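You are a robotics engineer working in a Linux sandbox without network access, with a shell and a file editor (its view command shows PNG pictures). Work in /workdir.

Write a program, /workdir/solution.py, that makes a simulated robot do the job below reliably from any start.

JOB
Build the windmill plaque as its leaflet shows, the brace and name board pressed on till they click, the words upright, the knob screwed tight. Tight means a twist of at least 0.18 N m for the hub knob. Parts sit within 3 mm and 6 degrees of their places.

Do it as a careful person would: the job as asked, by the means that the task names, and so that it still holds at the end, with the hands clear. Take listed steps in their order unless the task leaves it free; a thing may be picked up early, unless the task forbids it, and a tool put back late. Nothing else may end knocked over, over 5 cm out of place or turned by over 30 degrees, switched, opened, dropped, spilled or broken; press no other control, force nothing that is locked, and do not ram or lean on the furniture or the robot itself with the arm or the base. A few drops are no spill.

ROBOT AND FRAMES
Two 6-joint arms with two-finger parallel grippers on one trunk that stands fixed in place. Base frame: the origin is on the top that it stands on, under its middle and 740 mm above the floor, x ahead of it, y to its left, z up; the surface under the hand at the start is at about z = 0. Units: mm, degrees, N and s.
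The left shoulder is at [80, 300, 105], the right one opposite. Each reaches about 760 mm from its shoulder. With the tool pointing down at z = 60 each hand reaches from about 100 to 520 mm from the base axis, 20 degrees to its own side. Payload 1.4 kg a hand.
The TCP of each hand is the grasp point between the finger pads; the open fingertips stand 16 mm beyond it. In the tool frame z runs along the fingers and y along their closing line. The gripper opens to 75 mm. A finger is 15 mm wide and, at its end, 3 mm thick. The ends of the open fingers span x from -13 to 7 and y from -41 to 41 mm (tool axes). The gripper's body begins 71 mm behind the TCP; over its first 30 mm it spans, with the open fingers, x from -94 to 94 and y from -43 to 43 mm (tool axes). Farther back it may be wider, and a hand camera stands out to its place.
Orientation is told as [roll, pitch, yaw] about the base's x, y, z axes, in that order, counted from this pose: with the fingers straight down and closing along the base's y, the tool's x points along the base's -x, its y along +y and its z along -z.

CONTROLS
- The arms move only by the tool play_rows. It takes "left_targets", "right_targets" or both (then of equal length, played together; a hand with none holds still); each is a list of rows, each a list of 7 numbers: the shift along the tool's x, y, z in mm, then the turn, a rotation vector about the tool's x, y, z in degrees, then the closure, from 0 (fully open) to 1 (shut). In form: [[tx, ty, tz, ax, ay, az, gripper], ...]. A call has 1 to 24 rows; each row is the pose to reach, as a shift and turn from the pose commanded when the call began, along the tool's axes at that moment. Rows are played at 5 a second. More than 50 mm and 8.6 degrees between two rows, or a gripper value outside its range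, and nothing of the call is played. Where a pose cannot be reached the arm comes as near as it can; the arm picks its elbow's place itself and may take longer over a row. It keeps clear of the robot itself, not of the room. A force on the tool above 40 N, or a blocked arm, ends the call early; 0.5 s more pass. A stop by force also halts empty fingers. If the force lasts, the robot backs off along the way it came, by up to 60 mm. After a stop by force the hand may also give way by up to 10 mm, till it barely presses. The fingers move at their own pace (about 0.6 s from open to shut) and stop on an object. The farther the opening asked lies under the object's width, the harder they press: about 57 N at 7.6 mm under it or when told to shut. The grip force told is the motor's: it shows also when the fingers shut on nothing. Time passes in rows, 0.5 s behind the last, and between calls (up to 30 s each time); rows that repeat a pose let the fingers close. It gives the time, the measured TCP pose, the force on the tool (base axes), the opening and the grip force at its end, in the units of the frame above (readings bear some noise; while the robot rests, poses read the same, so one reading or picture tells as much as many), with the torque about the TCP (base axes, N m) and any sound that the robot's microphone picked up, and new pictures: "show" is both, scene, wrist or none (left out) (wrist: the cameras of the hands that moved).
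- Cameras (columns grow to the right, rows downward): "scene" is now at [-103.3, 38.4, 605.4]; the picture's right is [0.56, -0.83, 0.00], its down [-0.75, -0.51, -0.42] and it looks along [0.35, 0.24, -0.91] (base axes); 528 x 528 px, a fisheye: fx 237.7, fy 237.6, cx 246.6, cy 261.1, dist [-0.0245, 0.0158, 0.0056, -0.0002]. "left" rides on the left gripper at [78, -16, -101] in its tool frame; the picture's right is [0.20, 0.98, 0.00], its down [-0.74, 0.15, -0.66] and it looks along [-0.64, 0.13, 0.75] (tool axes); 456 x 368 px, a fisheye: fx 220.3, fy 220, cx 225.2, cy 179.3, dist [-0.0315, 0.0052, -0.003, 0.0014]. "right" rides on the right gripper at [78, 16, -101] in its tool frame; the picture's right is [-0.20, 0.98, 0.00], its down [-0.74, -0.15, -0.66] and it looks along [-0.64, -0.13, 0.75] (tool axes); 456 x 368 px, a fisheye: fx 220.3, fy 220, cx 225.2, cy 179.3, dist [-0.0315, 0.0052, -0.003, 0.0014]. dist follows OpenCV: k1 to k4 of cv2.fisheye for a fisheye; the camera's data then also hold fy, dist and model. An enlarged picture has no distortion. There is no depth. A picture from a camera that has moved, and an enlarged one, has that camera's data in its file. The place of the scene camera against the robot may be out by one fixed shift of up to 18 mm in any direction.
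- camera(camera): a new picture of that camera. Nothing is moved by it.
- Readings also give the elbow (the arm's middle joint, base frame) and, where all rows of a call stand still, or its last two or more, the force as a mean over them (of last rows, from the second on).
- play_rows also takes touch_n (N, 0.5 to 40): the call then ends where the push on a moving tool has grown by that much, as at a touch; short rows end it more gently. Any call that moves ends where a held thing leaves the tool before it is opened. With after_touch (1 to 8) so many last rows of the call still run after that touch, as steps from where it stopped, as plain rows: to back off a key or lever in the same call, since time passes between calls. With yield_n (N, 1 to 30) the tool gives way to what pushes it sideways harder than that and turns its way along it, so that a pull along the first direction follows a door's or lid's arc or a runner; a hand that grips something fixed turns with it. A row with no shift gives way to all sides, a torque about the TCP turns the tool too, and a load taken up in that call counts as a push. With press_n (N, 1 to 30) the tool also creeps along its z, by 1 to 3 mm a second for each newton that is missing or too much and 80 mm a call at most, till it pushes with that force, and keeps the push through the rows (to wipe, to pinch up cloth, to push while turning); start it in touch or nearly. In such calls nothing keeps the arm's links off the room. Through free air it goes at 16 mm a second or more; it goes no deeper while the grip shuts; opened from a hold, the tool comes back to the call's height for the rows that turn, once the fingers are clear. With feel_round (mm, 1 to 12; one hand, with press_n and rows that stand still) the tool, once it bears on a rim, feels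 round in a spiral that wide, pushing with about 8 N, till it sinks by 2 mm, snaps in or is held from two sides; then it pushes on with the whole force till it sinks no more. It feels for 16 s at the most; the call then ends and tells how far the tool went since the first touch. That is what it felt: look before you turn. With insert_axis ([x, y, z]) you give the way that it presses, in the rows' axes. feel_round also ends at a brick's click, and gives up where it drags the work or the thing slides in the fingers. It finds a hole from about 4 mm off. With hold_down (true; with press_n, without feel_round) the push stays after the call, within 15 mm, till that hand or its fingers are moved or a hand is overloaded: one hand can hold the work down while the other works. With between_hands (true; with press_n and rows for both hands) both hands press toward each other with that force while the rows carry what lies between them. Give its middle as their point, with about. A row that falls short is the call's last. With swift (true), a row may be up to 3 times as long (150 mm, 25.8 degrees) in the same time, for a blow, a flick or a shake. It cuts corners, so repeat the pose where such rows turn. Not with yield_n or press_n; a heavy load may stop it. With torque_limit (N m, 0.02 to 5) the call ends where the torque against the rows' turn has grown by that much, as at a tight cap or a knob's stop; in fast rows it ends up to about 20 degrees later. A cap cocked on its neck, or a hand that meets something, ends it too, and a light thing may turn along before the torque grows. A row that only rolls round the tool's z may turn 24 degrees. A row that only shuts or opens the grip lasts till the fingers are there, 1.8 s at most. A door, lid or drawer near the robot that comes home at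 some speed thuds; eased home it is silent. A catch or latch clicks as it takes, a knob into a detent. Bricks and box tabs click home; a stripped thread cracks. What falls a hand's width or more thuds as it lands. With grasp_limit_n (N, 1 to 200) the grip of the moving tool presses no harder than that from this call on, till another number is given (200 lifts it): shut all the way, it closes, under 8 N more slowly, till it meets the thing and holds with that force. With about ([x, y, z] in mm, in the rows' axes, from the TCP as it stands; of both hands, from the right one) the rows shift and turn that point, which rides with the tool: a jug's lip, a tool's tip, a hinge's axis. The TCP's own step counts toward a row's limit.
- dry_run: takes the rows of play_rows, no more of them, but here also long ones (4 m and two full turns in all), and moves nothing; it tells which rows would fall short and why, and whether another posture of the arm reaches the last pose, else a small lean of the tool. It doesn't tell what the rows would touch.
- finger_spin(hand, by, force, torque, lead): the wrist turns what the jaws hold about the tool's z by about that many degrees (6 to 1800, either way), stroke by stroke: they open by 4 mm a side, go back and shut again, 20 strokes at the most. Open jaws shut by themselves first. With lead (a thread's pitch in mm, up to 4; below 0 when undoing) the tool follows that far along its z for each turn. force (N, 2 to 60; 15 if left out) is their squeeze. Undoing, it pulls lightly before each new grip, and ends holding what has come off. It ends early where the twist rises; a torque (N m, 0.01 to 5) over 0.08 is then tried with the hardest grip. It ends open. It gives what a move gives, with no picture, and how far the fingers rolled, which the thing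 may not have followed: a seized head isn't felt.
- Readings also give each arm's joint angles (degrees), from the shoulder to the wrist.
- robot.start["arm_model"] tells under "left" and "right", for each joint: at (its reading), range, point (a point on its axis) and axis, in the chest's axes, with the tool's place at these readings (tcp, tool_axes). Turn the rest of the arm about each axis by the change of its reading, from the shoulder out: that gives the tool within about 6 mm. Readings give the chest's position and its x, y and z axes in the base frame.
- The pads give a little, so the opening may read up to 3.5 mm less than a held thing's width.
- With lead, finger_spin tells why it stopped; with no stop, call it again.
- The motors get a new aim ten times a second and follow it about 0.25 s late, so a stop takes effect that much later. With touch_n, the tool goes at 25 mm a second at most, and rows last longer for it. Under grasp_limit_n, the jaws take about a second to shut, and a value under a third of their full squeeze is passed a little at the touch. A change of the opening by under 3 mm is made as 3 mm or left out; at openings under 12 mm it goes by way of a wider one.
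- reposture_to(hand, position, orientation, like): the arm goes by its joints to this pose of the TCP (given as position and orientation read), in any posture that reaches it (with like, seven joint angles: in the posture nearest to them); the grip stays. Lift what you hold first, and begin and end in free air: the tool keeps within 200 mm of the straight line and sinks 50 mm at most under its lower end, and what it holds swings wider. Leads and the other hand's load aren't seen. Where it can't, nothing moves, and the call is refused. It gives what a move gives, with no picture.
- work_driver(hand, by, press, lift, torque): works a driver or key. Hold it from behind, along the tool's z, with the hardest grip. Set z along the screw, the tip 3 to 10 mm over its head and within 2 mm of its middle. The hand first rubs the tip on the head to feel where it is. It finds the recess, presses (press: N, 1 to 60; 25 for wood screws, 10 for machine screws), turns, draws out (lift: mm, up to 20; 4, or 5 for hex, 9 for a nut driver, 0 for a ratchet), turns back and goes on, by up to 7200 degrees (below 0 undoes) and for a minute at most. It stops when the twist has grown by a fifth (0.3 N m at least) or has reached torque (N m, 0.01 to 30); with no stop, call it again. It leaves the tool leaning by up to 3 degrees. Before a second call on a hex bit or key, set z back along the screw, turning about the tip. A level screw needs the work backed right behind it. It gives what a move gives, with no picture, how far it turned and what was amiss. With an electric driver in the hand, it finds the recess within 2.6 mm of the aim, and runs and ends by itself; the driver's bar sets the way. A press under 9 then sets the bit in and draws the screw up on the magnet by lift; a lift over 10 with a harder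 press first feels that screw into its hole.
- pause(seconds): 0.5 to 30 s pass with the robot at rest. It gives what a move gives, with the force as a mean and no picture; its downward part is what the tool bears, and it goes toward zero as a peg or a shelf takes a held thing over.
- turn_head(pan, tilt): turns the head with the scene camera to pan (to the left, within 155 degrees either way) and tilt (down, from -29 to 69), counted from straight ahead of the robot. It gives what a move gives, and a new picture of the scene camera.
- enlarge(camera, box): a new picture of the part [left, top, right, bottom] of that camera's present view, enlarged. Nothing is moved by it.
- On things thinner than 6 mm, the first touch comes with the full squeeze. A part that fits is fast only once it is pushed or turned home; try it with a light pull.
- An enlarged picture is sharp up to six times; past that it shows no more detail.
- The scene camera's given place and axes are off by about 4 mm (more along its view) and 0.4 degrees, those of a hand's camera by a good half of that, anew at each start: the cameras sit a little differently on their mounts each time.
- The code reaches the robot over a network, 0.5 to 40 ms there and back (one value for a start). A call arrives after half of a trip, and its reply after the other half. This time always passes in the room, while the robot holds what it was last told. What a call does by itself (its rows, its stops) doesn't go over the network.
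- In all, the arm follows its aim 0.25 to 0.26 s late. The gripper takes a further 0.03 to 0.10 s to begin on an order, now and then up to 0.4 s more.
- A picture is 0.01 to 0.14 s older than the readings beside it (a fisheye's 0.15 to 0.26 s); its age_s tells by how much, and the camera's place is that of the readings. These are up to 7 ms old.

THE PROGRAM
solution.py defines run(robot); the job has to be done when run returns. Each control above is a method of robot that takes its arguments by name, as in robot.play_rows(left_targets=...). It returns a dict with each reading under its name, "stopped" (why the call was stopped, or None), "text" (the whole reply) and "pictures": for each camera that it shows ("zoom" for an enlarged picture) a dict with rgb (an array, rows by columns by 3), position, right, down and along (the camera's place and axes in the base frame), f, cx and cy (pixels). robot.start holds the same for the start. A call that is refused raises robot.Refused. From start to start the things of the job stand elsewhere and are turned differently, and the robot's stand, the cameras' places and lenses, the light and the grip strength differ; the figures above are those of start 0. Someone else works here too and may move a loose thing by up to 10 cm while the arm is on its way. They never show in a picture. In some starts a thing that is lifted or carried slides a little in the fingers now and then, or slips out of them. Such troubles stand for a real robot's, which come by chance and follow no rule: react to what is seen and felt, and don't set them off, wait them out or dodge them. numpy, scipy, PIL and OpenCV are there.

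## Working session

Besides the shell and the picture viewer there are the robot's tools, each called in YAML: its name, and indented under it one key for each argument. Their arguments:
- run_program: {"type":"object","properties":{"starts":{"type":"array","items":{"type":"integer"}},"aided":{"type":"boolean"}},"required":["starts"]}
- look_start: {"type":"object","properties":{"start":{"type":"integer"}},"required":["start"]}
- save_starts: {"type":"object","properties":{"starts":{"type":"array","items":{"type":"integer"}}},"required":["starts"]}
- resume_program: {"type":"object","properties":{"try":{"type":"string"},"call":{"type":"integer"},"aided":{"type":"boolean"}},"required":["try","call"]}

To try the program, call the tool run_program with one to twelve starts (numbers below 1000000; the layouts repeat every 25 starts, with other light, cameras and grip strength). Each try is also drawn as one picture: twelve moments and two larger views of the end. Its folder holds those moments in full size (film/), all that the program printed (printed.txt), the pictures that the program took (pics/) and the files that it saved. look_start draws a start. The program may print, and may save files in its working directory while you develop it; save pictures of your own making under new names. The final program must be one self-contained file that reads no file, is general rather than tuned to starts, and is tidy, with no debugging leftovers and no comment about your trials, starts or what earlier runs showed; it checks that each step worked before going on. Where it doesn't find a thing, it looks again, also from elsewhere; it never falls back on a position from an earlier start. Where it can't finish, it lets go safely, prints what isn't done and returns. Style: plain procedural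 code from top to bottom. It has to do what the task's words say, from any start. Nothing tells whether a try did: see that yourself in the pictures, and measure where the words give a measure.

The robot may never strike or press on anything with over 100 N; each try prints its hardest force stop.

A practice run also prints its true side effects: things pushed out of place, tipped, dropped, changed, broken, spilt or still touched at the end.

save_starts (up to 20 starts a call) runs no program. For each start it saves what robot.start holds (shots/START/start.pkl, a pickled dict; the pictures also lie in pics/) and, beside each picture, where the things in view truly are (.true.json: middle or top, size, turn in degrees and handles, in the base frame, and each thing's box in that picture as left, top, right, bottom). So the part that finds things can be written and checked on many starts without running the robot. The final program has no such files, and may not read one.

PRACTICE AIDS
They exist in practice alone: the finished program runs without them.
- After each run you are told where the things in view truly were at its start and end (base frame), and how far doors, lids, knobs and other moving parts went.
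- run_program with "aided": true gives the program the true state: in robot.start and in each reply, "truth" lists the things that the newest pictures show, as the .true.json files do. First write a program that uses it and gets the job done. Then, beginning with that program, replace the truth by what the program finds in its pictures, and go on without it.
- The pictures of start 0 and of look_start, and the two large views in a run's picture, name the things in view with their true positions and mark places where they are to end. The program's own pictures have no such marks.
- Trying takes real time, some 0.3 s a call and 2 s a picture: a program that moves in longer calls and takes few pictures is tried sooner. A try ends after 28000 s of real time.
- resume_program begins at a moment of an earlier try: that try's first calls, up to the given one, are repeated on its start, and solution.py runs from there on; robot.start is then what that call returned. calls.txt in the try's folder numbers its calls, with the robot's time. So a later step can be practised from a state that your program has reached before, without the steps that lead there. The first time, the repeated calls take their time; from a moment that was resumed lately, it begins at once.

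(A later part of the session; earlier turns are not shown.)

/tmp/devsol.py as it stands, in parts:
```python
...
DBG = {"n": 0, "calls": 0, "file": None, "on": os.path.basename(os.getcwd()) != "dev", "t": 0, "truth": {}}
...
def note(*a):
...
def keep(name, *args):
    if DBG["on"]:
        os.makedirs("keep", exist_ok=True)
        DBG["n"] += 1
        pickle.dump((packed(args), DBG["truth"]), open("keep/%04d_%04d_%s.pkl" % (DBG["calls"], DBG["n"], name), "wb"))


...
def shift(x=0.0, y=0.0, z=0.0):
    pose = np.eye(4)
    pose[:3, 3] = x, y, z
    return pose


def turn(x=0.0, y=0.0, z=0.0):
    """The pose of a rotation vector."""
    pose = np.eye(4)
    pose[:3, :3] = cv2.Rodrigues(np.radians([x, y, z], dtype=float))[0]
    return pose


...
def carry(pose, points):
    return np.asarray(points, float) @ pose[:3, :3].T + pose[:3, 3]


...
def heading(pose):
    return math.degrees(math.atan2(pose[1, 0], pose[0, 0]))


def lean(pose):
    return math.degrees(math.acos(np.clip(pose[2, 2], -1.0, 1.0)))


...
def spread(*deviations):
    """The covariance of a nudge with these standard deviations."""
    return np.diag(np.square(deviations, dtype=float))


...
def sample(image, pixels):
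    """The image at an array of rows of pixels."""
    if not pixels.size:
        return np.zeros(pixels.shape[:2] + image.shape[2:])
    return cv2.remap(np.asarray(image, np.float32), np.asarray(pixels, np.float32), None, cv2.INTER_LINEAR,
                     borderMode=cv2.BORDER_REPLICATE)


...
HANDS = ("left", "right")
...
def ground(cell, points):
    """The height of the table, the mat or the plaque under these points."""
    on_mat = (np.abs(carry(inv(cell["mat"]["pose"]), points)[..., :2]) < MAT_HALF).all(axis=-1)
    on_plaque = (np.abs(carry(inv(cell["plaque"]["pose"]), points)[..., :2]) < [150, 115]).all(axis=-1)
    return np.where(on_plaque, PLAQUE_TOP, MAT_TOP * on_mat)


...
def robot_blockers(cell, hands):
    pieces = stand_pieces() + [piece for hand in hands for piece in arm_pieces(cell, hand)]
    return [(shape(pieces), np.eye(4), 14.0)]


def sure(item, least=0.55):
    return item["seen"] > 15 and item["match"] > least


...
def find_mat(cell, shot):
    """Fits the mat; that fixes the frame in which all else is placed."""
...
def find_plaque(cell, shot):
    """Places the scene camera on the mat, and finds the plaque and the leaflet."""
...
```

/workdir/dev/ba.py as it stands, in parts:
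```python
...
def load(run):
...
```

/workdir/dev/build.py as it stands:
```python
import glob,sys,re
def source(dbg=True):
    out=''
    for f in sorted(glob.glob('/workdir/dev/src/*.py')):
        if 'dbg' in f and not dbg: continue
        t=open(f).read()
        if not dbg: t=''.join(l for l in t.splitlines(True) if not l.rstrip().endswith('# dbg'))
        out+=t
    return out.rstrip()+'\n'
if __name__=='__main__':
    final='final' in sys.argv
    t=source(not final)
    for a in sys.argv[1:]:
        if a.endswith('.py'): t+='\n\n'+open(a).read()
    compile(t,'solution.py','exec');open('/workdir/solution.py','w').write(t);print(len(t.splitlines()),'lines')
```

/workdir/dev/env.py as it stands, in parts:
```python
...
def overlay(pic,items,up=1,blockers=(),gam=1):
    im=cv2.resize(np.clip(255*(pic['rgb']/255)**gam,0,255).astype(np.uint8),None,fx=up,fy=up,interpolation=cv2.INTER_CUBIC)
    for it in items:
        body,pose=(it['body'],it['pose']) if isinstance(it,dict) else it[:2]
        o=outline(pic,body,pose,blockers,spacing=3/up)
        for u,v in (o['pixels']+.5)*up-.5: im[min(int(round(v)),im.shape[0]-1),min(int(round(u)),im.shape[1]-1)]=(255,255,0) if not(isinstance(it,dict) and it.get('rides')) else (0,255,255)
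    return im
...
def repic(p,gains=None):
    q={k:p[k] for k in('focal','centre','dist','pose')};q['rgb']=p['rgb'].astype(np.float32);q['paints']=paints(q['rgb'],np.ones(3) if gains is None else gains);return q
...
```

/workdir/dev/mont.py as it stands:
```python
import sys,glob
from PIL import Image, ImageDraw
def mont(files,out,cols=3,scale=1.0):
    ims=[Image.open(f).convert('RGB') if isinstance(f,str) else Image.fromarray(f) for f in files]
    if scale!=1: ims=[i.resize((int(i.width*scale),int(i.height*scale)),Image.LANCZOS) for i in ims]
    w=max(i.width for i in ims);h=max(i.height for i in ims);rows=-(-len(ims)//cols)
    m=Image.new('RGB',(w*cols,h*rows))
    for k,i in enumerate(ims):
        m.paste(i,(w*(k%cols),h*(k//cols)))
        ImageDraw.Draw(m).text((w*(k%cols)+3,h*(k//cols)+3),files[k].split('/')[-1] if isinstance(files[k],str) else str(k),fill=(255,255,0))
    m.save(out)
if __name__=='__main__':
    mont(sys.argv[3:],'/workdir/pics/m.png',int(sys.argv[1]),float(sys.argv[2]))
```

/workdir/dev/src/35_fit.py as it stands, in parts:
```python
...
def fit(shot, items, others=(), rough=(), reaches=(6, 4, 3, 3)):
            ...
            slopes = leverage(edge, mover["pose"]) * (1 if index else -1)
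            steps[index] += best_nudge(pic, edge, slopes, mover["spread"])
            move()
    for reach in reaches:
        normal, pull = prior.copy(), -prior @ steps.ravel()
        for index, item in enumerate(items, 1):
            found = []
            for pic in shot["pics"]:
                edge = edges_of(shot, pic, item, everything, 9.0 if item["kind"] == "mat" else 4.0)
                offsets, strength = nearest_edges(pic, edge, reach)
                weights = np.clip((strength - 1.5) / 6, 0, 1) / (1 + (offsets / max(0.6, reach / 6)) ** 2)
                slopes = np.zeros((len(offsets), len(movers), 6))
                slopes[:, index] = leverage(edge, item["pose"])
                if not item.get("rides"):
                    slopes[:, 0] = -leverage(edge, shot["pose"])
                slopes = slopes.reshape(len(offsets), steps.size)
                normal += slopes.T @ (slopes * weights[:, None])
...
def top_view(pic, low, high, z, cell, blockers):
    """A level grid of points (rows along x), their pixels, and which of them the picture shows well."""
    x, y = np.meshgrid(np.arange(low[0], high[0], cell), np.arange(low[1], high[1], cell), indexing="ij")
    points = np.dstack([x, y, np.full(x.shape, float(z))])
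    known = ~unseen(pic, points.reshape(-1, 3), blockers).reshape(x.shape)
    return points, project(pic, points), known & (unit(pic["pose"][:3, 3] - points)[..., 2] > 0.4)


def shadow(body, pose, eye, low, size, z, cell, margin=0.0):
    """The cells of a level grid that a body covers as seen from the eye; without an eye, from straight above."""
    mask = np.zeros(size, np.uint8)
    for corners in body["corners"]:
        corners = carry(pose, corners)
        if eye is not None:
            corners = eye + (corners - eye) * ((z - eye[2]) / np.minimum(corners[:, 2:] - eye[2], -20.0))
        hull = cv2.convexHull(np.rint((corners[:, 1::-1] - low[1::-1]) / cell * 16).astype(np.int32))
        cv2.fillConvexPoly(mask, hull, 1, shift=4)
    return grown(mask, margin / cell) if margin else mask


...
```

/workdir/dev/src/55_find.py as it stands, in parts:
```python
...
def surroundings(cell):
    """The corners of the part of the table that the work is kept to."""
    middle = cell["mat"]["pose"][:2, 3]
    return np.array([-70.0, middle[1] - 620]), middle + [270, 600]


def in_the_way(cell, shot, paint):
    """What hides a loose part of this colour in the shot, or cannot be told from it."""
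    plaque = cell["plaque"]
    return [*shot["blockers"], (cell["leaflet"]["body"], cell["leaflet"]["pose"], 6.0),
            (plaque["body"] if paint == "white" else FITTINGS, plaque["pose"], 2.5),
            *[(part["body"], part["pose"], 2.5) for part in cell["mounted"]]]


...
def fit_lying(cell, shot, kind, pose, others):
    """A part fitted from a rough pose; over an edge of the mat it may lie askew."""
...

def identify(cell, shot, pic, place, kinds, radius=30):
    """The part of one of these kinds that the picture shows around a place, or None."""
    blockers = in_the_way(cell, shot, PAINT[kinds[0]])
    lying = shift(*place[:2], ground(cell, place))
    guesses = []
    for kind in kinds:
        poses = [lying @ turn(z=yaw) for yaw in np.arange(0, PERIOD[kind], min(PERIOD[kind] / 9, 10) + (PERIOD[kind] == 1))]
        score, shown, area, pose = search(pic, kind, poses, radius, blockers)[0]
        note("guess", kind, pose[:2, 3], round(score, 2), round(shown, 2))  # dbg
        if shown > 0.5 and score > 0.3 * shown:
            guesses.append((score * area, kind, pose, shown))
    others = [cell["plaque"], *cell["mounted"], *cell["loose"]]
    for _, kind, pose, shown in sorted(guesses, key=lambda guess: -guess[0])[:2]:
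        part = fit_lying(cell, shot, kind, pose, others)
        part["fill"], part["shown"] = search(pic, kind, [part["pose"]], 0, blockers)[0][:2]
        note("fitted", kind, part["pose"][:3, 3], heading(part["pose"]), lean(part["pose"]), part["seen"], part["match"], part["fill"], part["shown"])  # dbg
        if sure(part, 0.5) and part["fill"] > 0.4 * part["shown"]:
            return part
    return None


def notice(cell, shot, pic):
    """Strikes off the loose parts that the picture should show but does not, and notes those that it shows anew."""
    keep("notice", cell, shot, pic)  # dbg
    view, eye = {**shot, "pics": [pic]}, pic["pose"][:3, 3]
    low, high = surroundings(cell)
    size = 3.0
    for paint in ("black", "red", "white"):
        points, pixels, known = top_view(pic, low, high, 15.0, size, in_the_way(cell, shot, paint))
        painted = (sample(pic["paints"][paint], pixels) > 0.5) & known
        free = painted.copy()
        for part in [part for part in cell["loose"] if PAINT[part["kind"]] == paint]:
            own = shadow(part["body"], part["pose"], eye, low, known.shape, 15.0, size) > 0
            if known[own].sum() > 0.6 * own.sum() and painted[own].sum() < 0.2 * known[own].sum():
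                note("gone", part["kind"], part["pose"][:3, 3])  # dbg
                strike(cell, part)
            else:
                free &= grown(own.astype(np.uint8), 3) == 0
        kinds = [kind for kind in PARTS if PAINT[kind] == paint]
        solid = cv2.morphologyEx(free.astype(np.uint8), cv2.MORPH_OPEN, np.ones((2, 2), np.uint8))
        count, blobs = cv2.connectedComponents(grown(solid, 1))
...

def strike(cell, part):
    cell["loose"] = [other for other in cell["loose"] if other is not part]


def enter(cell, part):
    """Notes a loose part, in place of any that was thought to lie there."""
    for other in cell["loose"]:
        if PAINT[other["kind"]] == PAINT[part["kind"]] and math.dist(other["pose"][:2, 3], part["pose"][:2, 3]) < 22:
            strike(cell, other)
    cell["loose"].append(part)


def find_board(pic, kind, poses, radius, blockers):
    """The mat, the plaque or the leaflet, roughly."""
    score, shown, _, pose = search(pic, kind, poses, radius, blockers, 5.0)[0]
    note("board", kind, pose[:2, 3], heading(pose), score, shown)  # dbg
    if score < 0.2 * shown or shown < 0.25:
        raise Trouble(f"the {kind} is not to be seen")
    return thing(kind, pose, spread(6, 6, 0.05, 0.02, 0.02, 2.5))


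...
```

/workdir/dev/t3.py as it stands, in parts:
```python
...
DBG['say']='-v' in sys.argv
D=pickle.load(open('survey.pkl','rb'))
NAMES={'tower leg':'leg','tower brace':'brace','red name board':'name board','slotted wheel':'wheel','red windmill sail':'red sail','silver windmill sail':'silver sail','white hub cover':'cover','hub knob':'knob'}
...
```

View /workdir/pics/m.png

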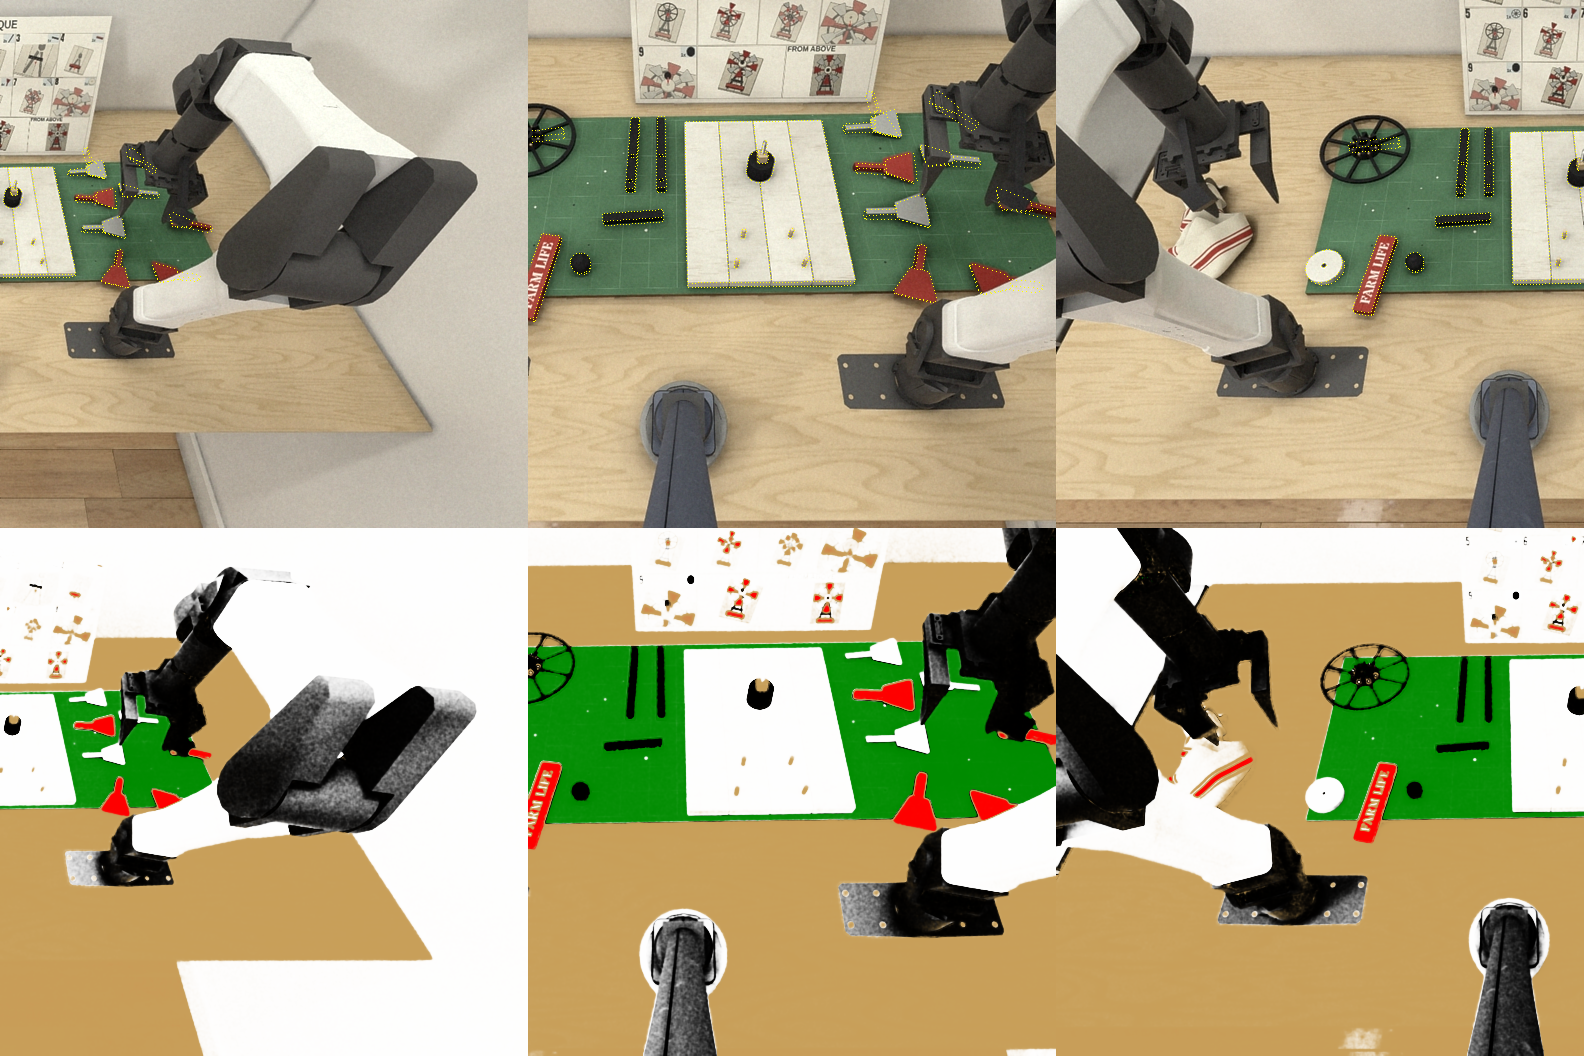

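```bash
cd /workdir/dev && python3 - <<'E'
import re
p='src/35_fit.py';t=open(p).read()
a=t.index('def shadow(');
t=t[:a]+'''def shadow(body, pose, eye, low, size, z, cell):
    """How much of each cell of a level grid a body covers, as seen from the eye."""
    mask = np.zeros(3 * np.array(size), np.uint8)
    for corners in body["corners"]:
        corners = carry(pose, corners)
        corners = eye + (corners - eye) * ((z - eye[2]) / np.minimum(corners[:, 2:] - eye[2], -20.0))
        hull = cv2.convexHull(np.rint(48 * (corners[:, 1::-1] - low[1::-1]) / cell + 16).astype(np.int32))
        cv2.fillConvexPoly(mask, hull, 255, shift=4)
    return cv2.resize(mask, None, fx=1 / 3, fy=1 / 3, interpolation=cv2.INTER_AREA).astype(np.float32) / 255


def grown(image, radius):
    width = 2 * round(radius) + 1
    return cv2.dilate(image.astype(np.float32), cv2.getStructuringElement(cv2.MORPH_ELLIPSE, (width, width)))


def search(pic, kind, poses, radius, blockers, cell=1.5):
    """Slides the poses within the radius to where the kind's colour fills its outline best, and ends around it.

    Gives the best one's score (1 for a perfect fit in full view), its share in view, its area and the pose.
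    """
    body, eye = BODY[kind], pic["pose"][:3, 3]
    middle = carry(poses[0], body["centres"][0] * UP)
    half = np.linalg.norm(np.vstack(body["corners"]), axis=1).max() + 25
    slack = round(radius / cell)
    low = middle[:2] - half - slack * cell
    _, pixels, known = top_view(pic, low, 2 * middle[:2] - low, middle[2], cell, blockers)
    paint = sample(pic["paints"][PAINT[kind]], pixels)
    if PAINT[kind] == "red":
        paint = -grown(-grown(paint, 5 / cell), 5 / cell)
    known = known.astype(np.float32)
    paint = cv2.GaussianBlur(paint * known, (0, 0), 1.0)
    size = tuple(np.array(known.shape) - 2 * slack)
    results = []
    for pose in poses:
        inside = shadow(body, pose, eye, low + slack * cell, size, middle[2], cell)
        around = grown(inside, 5) - grown(inside, 2)
        inside = cv2.GaussianBlur(inside, (0, 0), 1.0)
        area = (inside ** 2).sum()
        scores = (cv2.matchTemplate(paint, 2 * inside - 0.7 * around, cv2.TM_CCORR)
                  - cv2.matchTemplate(known, inside ** 2, cv2.TM_CCORR))
        row, column = np.unravel_index(scores.argmax(), scores.shape)
        shown = (known[row:row + size[0], column:column + size[1]] * inside ** 2).sum()
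        results.append((scores[row, column] / area, shown / area, area * cell ** 2,
                        shift((row - slack) * cell, (column - slack) * cell) @ pose))
    return max(results, key=lambda result: result[0])
'''
t=t.replace('9.0 if item["kind"] == "mat" else 4.0)','{"mat": 7.0, "plaque": 4.0}.get(item["kind"], 3.0))')
open(p,'w').write(t)
p='src/55_find.py';t=open(p).read()
a=t.index('def identify(');b=t.index('def strike(')
t=t[:a]+'''def identify(cell, shot, pic, place, kinds, radius=30):
    """The part of one of these kinds that the picture shows around a place, or None."""
    blockers = in_the_way(cell, shot, PAINT[kinds[0]])
    lying = shift(*place[:2], ground(cell, place))
    guesses = []
    for kind in kinds:
        poses = [lying @ turn(z=yaw) for yaw in range(0, PERIOD[kind], 5 if kind == "wheel" else 10)]
        score, shown, area, pose = search(pic, kind, poses, radius, blockers)
        note("guess", kind, pose[:2, 3], round(score, 2), round(shown, 2))  # dbg
        if shown > 0.6 and score > 0.25 * shown:
            guesses.append((score * area, kind, pose))
    others = [cell["plaque"], *cell["mounted"], *cell["loose"]]
    for _, kind, pose in sorted(guesses, key=lambda guess: -guess[0])[:2]:
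        part = fit_lying(cell, shot, kind, pose, others)
        part["fill"], part["shown"] = search(pic, kind, [part["pose"]], 0, blockers)[:2]
        note("fitted", kind, part["pose"][:3, 3], heading(part["pose"]), lean(part["pose"]), part["seen"], part["match"], part["fill"], part["shown"])  # dbg
        if sure(part, 0.5) and part["fill"] > 0.4 * part["shown"]:
            return part
    return None


def notice(cell, shot, pic):
    """Strikes off the loose parts that the picture should show but does not, and notes those that it shows anew."""
    keep("notice", cell, shot, pic)  # dbg
    view, eye = {**shot, "pics": [pic]}, pic["pose"][:3, 3]
    low, high = surroundings(cell)
    size = 3.0
    for paint in ("black", "red", "white"):
        points, pixels, known = top_view(pic, low, high, 15.0, size, in_the_way(cell, shot, paint))
        painted = (sample(pic["paints"][paint], pixels) > 0.5) & known
        free = painted.copy()
        for part in [part for part in cell["loose"] if PAINT[part["kind"]] == paint]:
            own = shadow(part["body"], part["pose"], eye, low, known.shape, 15.0, size) > 0.5
            if known[own].sum() > 0.6 * own.sum() and painted[own].sum() < 0.2 * known[own].sum():
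                note("gone", part["kind"], part["pose"][:3, 3])  # dbg
                strike(cell, part)
            else:
                free &= grown(own, 3) == 0
        kinds = [kind for kind in PARTS if PAINT[kind] == paint]
        solid = cv2.morphologyEx(free.astype(np.uint8), cv2.MORPH_OPEN, np.ones((2, 2), np.uint8))
        _, blobs, sizes, _ = cv2.connectedComponentsWithStats(grown(solid, 1).astype(np.uint8))
        for blob in 1 + np.argsort(-sizes[1:, cv2.CC_STAT_AREA]):
            while 300 < (left := (blobs == blob) & free).sum() * size ** 2 < 20000:
                middle = (points[left].min(axis=0) + points[left].max(axis=0)) / 2
                part = identify(cell, view, pic, middle, kinds, 20 + np.ptp(points[left], axis=0).max() / 4)
                if not part:
                    break
                own = grown(shadow(part["body"], part["pose"], eye, low, known.shape, 15.0, size), 3) > 0.5
                if (own & left).sum() * size ** 2 < 250:
                    break
                enter(cell, part)
                free &= ~own


'''+t[b:]
t=t.replace('search(pic, kind, poses, radius, blockers, 5.0)[0]','search(pic, kind, poses, radius, blockers, 5.0)')
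t=t.replace('score < 0.2 * shown or shown < 0.25','score < (0.0 if kind == "mat" else 0.3) * shown or shown < 0.25')
open(p,'w').write(t)
E
cat > /workdir/dev/rc <<'E'
export OMP_NUM_THREADS=1 OPENBLAS_NUM_THREADS=1
cd /workdir/dev
E
. ./rc; (python3 t3.py 2 4 6 12 15 16 > /tmp/a.txt 2>&1 & python3 t3.py 19 0 3 8 10 > /tmp/b.txt 2>&1; wait); cat /tmp/a.txt /tmp/b.txt
```

```text
Traceback (most recent call last):
  File "/workdir/dev/t3.py", line 14, in <module>
    find_mat(cell,shot);find_plaque(cell,shot)
                        ~~~~~~~~~~~^^^^^^^^^^^
  File "/tmp/devsol.py", line 1069, in find_plaque
    rough = find_board(wide, "plaque", poses, 200, [*shot["blockers"], (leaflet["body"], leaflet["pose"], 10.0)])
  File "/tmp/devsol.py", line 1035, in find_board
    raise Trouble(f"the {kind} is not to be seen")
env.Trouble: the plaque is not to be seen
009_start19 frame [-12.23  10.67  -0.1 ] plaque [ 0.35  0.06 -0.01] leaf [209.95 -17.37] 1.00 t 1.1
   off silver sail [493.0, -243.0, 19.0] 5.8 -9.2 tilt 0/0
   off silver sail [315.0, -323.0, 19.0] 7.1 -10.6 tilt 0/0
   missed silver sail [513.0, -457.0, 16.0] 30
   off knob [167.0, 152.0, 19.0] 0.7 -0.2 tilt 6/25
   scene found 10 all 14 t 11.1
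Traceback (most recent call last):
  File "/workdir/dev/t3.py", line 14, in <module>
    find_mat(cell,shot);find_plaque(cell,shot)
                        ~~~~~~~~~~~^^^^^^^^^^^
  File "/tmp/devsol.py", line 1069, in find_plaque
    rough = find_board(wide, "plaque", poses, 200, [*shot["blockers"], (leaflet["body"], leaflet["pose"], 10.0)])
  File "/tmp/devsol.py", line 1035, in find_board
    raise Trouble(f"the {kind} is not to be seen")
env.Trouble: the plaque is not to be seen
```

```bash
. /workdir/dev/rc; python3 t3.py 2 -v 2>&1 | head -5; python3 t3.py 0 -v 2>&1 | head -5
```

```text
board mat [350. 350.] 3.00 0.07339418 0.52456474
mat [351.09 350.22] 0.99 46 0.69
board leaflet [696.06 204.18] 0.99 0.6503158 0.7354287
board plaque [416.09 550.22] 28.99 -1.0325159e-08 0.0
Traceback (most recent call last):
board mat [ 335. -335.] -3.00 0.017980795 0.52197397
mat [ 334.88 -334.14] -0.80 45 0.82
board leaflet [ 714.86 -187.35] -0.80 0.5756495 0.653366
board plaque [ 134.88 -534.14] 39.20 0.14391585 0.1759121
Traceback (most recent call last):
```

```bash
. /workdir/dev/rc; python3 - <<'E'
p='src/35_fit.py';t=open(p).read()
t=t.replace('''    if PAINT[kind] == "red":
''','''    if kind == "mat":
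        paint += sample(sum(pic["paints"].values()) - pic["paints"]["green"], pixels) / 2
    elif PAINT[kind] == "red":
''')
open(p,'w').write(t)
p='src/55_find.py';t=open(p).read()
t=t.replace('score < (0.0 if kind == "mat" else 0.3) * shown or shown < 0.25','score < 0.25 * shown or shown < 0.25')
open(p,'w').write(t)
E
(python3 t3.py 2 4 6 12 15 16 > /tmp/a.txt 2>&1 & python3 t3.py 19 0 3 8 10 > /tmp/b.txt 2>&1; wait); cat /tmp/a.txt /tmp/b.txt
```

```text
009_start2 frame [-8.12  5.43  0.22] plaque [ 0.21 -0.12  0.01] leaf [211.17 -10.21] 0.99 t 1.2
   missed silver sail [517.0, -469.0, 19.0] 0
   false silver sail [ 532.68 -471.55   -1.2 ] 0.77 0.40 0.86
   false silver sail [ 517.51 -327.72    8.2 ] 0.54 0.62 0.93
   scene found 7 all 16 t 15.0
009_start4 frame [-8.83 -4.67  0.  ] plaque [ 0.2  -0.14 -0.01] leaf [207.95 -34.59] 0.99 t 1.1
   off silver sail [393.0, -400.0, 19.0] 4.1 -7.0 tilt 0/0
   missed silver sail [524.0, -435.0, 18.0] 17
   off cover [167.0, 237.0, 12.0] 5.5 0.0 tilt 0/13
   false silver sail [ 326.88 -306.21    8.98] 0.69 0.79 0.86
   false silver sail [ 511.85 -300.51    8.2 ] 0.61 0.69 0.97
   scene found 11 all 16 t 12.4
009_start6 frame [18.18 -8.77 -0.67] plaque [ 0.21 -0.03 -0.  ] leaf [293.88 -11.86] 0.48 t 1.0
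   missed leg [430.0, 35.0, 15.0] 0
   off red sail [393.0, -320.0, 19.0] 4.7 -4.9 tilt 0/0
   false brace [409.    34.17   9.  ] 0.90 0.86 1.00
   false brace [460.83  35.29   9.01] 0.98 0.77 1.00
   false silver sail [553.24 -80.59  -0.02] 0.60 0.92 1.00
   false red sail [ 400.42 -355.99    9.03] 0.61 0.60 0.91
   false silver sail [583.57  53.7   -0.01] 0.52 0.91 1.00
   false silver sail [ 543.29 -129.05    5.47] 0.51 0.80 0.89
   false silver sail [ 568.35 -128.45   -0.57] 0.59 0.71 0.97
   false silver sail [ 560.12 -296.2     0.01] 0.53 0.83 1.00
   false silver sail [ 580.51 -339.1    -0.05] 0.66 0.86 1.00
   false silver sail [ 409.36 -489.45    8.99] 0.54 0.78 1.00
   false silver sail [536.13 -32.73   2.47] 0.55 0.70 0.87
   false silver sail [611.    73.94   0.03] 0.51 0.76 0.93
   false silver sail [560.14  69.92  -0.36] 0.75 0.71 1.00
   scene found 12 all 27 t 18.7
009_start12 frame [ 4.52 -8.95  0.33] plaque [ 0.28 -0.08 -0.01] leaf [214.45 -18.08] 1.00 t 1.1
   missed wheel [402.0, 275.0, 17.0] 0
   missed red sail [388.0, -311.0, 19.0] 0
   missed silver sail [512.0, -489.0, 19.0] 0
   off knob [156.0, 178.0, 19.0] 1.2 0.2 tilt 7/22
   false knob [399.64 276.61   8.99] 0.67 0.69 1.00
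   false red sail [ 397.73 -343.19    9.04] 0.64 0.54 0.83
   false silver sail [ 526.9  -498.6     0.02] 0.79 0.52 1.00
   scene found 9 all 15 t 13.5
009_start15 frame [-9.29 -3.62 -0.15] plaque [ 0.09  0.08 -0.02] leaf [204.98 -12.19] 0.99 t 1.1
   missed silver sail [393.0, -450.0, 19.0] 0
   missed silver sail [521.0, -508.0, 19.0] 0
   false cover [ 489.05 -349.24    8.97] 0.65 0.56 1.00
   false red sail [ 400.8  -355.49    9.03] 0.70 0.56 0.89
   false cover [ 507.95 -527.45    8.94] 0.70 0.53 0.95
   false silver sail [ 407.7  -485.79    8.95] 0.65 0.77 0.92
   false silver sail [ 514.38 -329.3     9.5 ] 0.54 0.62 0.89
   scene found 9 all 18 t 13.2
009_start16 frame [  5.72 -16.65  -0.46] plaque [-0.    0.16 -0.07] leaf [216.44   9.79] 0.98 t 1.0
   missed red sail [186.0, -400.0, 19.0] 0
   missed silver sail [510.0, -392.0, 19.0] 0
   off cover [154.0, 132.0, 11.0] 5.5 -0.4 tilt 0/12
   false cover [ 489.14 -295.94    8.99] 0.50 0.53 1.00
   false red sail [ 181.48 -415.69    0.01] 0.85 0.73 0.99
   false silver sail [ 522.08 -402.39   -0.  ] 0.57 0.35 0.76
   scene found 11 all 16 t 12.6
009_start19 frame [-12.23  10.67  -0.1 ] plaque [ 0.35  0.06 -0.01] leaf [209.95 -17.37] 1.00 t 1.2
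   off silver sail [493.0, -243.0, 19.0] 5.8 -9.2 tilt 0/0
   off silver sail [315.0, -323.0, 19.0] 7.1 -10.6 tilt 0/0
   missed silver sail [513.0, -457.0, 16.0] 30
   off knob [167.0, 152.0, 19.0] 0.7 -0.2 tilt 6/25
   scene found 10 all 14 t 12.4
010_start0 frame [ -2.03 -18.67  -0.24] plaque [0.06 9.74 0.1 ] leaf [207.14 -24.  ] 0.99 t 1.0
   missed leg [427.0, 398.0, 15.0] 0
   missed leg [512.0, 294.0, 15.0] 0
   missed wheel [506.0, 550.0, 17.0] 0
   off red sail [173.0, -18.0, 19.0] 10.1 -0.1 tilt 0/0
   off silver sail [469.0, -4.0, 19.0] 9.9 -0.5 tilt 0/0
   off red sail [189.0, -141.0, 19.0] 10.0 -0.4 tilt 0/0
   off silver sail [297.0, -1.0, 19.0] 9.7 0.0 tilt 0/0
   missed red sail [301.0, -228.0, 19.0] 0
   off silver sail [384.0, -111.0, 19.0] 10.6 0.0 tilt 0/0
   off red sail [382.0, -2.0, 19.0] 10.4 -0.3 tilt 0/0
   missed silver sail [453.0, -226.0, 19.0] 0
   off brace [302.0, 394.0, 15.0] 8.3 -0.7 tilt 0/0
   missed knob [260.0, 593.0, 24.0] 0
   off cover [156.0, 556.0, 10.0] 3.5 -0.2 tilt 0/10
   false brace [510.16 256.33   8.97] 0.94 0.55 0.66
   false red sail [ 308.12 -242.4     0.02] 0.95 0.91 1.00
   false silver sail [ 463.27 -240.13   -0.02] 0.77 0.78 1.00
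   false leg [524.14 307.35  -0.04] 0.74 0.59 1.00
   false brace [407.6  390.39   8.98] 0.76 0.43 1.00
   false brace [458.23 390.1    8.98] 0.95 0.50 0.97
   scene found 10 all 15 t 13.1
010_start3 frame [-5.31  7.33 -0.52] plaque [-0.05  0.09  0.05] leaf [194.96  -8.53] 0.99 t 1.1
   missed leg [384.0, 438.0, 15.0] 0
   missed wheel [467.0, 587.0, 17.0] 0
   off silver sail [475.0, -166.0, 19.0] 14.8 5.8 tilt 0/0
   missed name board [243.0, 576.0, 15.0] 0
   false brace [362.53 436.94   8.97] 0.81 0.42 1.00
   false brace [482.6  595.41   1.08] 0.69 0.59 1.00
   false leg [408.   436.41   8.98] 0.94 0.35 0.73
   scene found 9 all 15 t 13.2
010_start8 frame [ -8.92 -11.54   0.3 ] plaque [ 0.23  0.15 -0.08] leaf [195.94  -9.99] 0.99 t 1.1
   missed leg [383.0, 425.0, 15.0] 0
   missed wheel [437.0, 619.0, 17.0] 0
   off red sail [128.0, -121.0, 17.0] 2.7 -1.7 tilt 12/19
   missed name board [210.0, 609.0, 15.0] 0
   false brace [361.53 424.82   8.98] 0.81 0.42 1.00
   false knob [442.16 604.37   8.99] 0.61 0.75 1.00
   false silver sail [466.4   14.61   0.23] 0.59 0.42 0.89
   scene found 9 all 15 t 11.7
010_start10 frame [10.23  1.34  0.17] plaque [ 0.26 -0.1   0.05] leaf [202.17 -10.76] 0.98 t 1.0
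   missed leg [409.0, 380.0, 15.0] 0
   missed wheel [483.0, 507.0, 17.0] 0
   off knob [165.0, 488.0, 19.0] 0.8 0.2 tilt 2/22
   false knob [476.23 499.89   9.  ] 0.62 0.74 1.00
   false brace [388.92 379.86   8.97] 0.79 0.46 1.00
   false brace [438.16 380.29   8.97] 0.95 0.46 1.00
   scene found 9 all 16 t 11.6
```

```bash
. /workdir/dev/rc; cat > t4.py <<'E'
from env import *
DBG['say']=True
D=pickle.load(open('survey.pkl','rb'));ims=[]
for run in [r for r in D if any(r.endswith('start'+a) for a in sys.argv[1:])]:
    S=D[run]['shots']
    cell=dict(arms={},gains={k:np.ones(3) for k in('left','right','scene')},mounted=[],loose=[],reading=S[0]['read'])
    for h in HANDS: cell['arms'][h]={'hand':h,'error':np.zeros(17)}
    s=S[0];pics=[{**repic(p,cell['gains']['scene']),'pose':s['told']} for p in s['pics']]
    shot=dict(pics=[pics[0],pics[2]],pose=s['told'],blockers=robot_blockers(cell,HANDS),spread=spread(10,10,10,.4,.4,.4))
    find_mat(cell,shot);find_plaque(cell,shot)
    its=[cell['mat'],cell['plaque'],cell['leaflet']]
    ims.append(np.hstack([overlay(shot['pics'][1],its,3,shot['blockers'])[250:1000,250:1350],cv2.resize(overlay(shot['pics'][0],its,2,shot['blockers']),(750,750),interpolation=cv2.INTER_AREA)]))
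cv2.imwrite('/workdir/pics/m.png',np.vstack(ims)[...,::-1])
E
python3 t4.py 0 6
```

```text
board mat [ 335. -110.] 0.00 0.3807466 0.77709293
mat [ 331.82 -111.23] 0.67 67 0.91
board leaflet [611.8  -73.53] 0.67 0.87049997 0.98145044
board plaque [ 326.82 -111.23] 0.67 0.96591055 1.0
plaque [ 321.61 -111.31] 0.68 0.91 [np.float32(0.0005150308), np.float32(0.9974147)] 0.63 leaflet [ 625.82 -119.64] 0.48
board mat [355. 210.] 0.00 0.28212205 0.68078905
mat [346.03 217.49] -0.76 59 0.70
board leaflet [566.01 199.42] -0.76 0.77967566 0.9637476
board plaque [341.03 212.49] -0.76 0.93430674 0.9980844
plaque [336.01 207.89] -0.86 0.86 [np.float32(0.0020890327), np.float32(0.9926486)] 0.45 leaflet [552.83 190.74] 0.99
```

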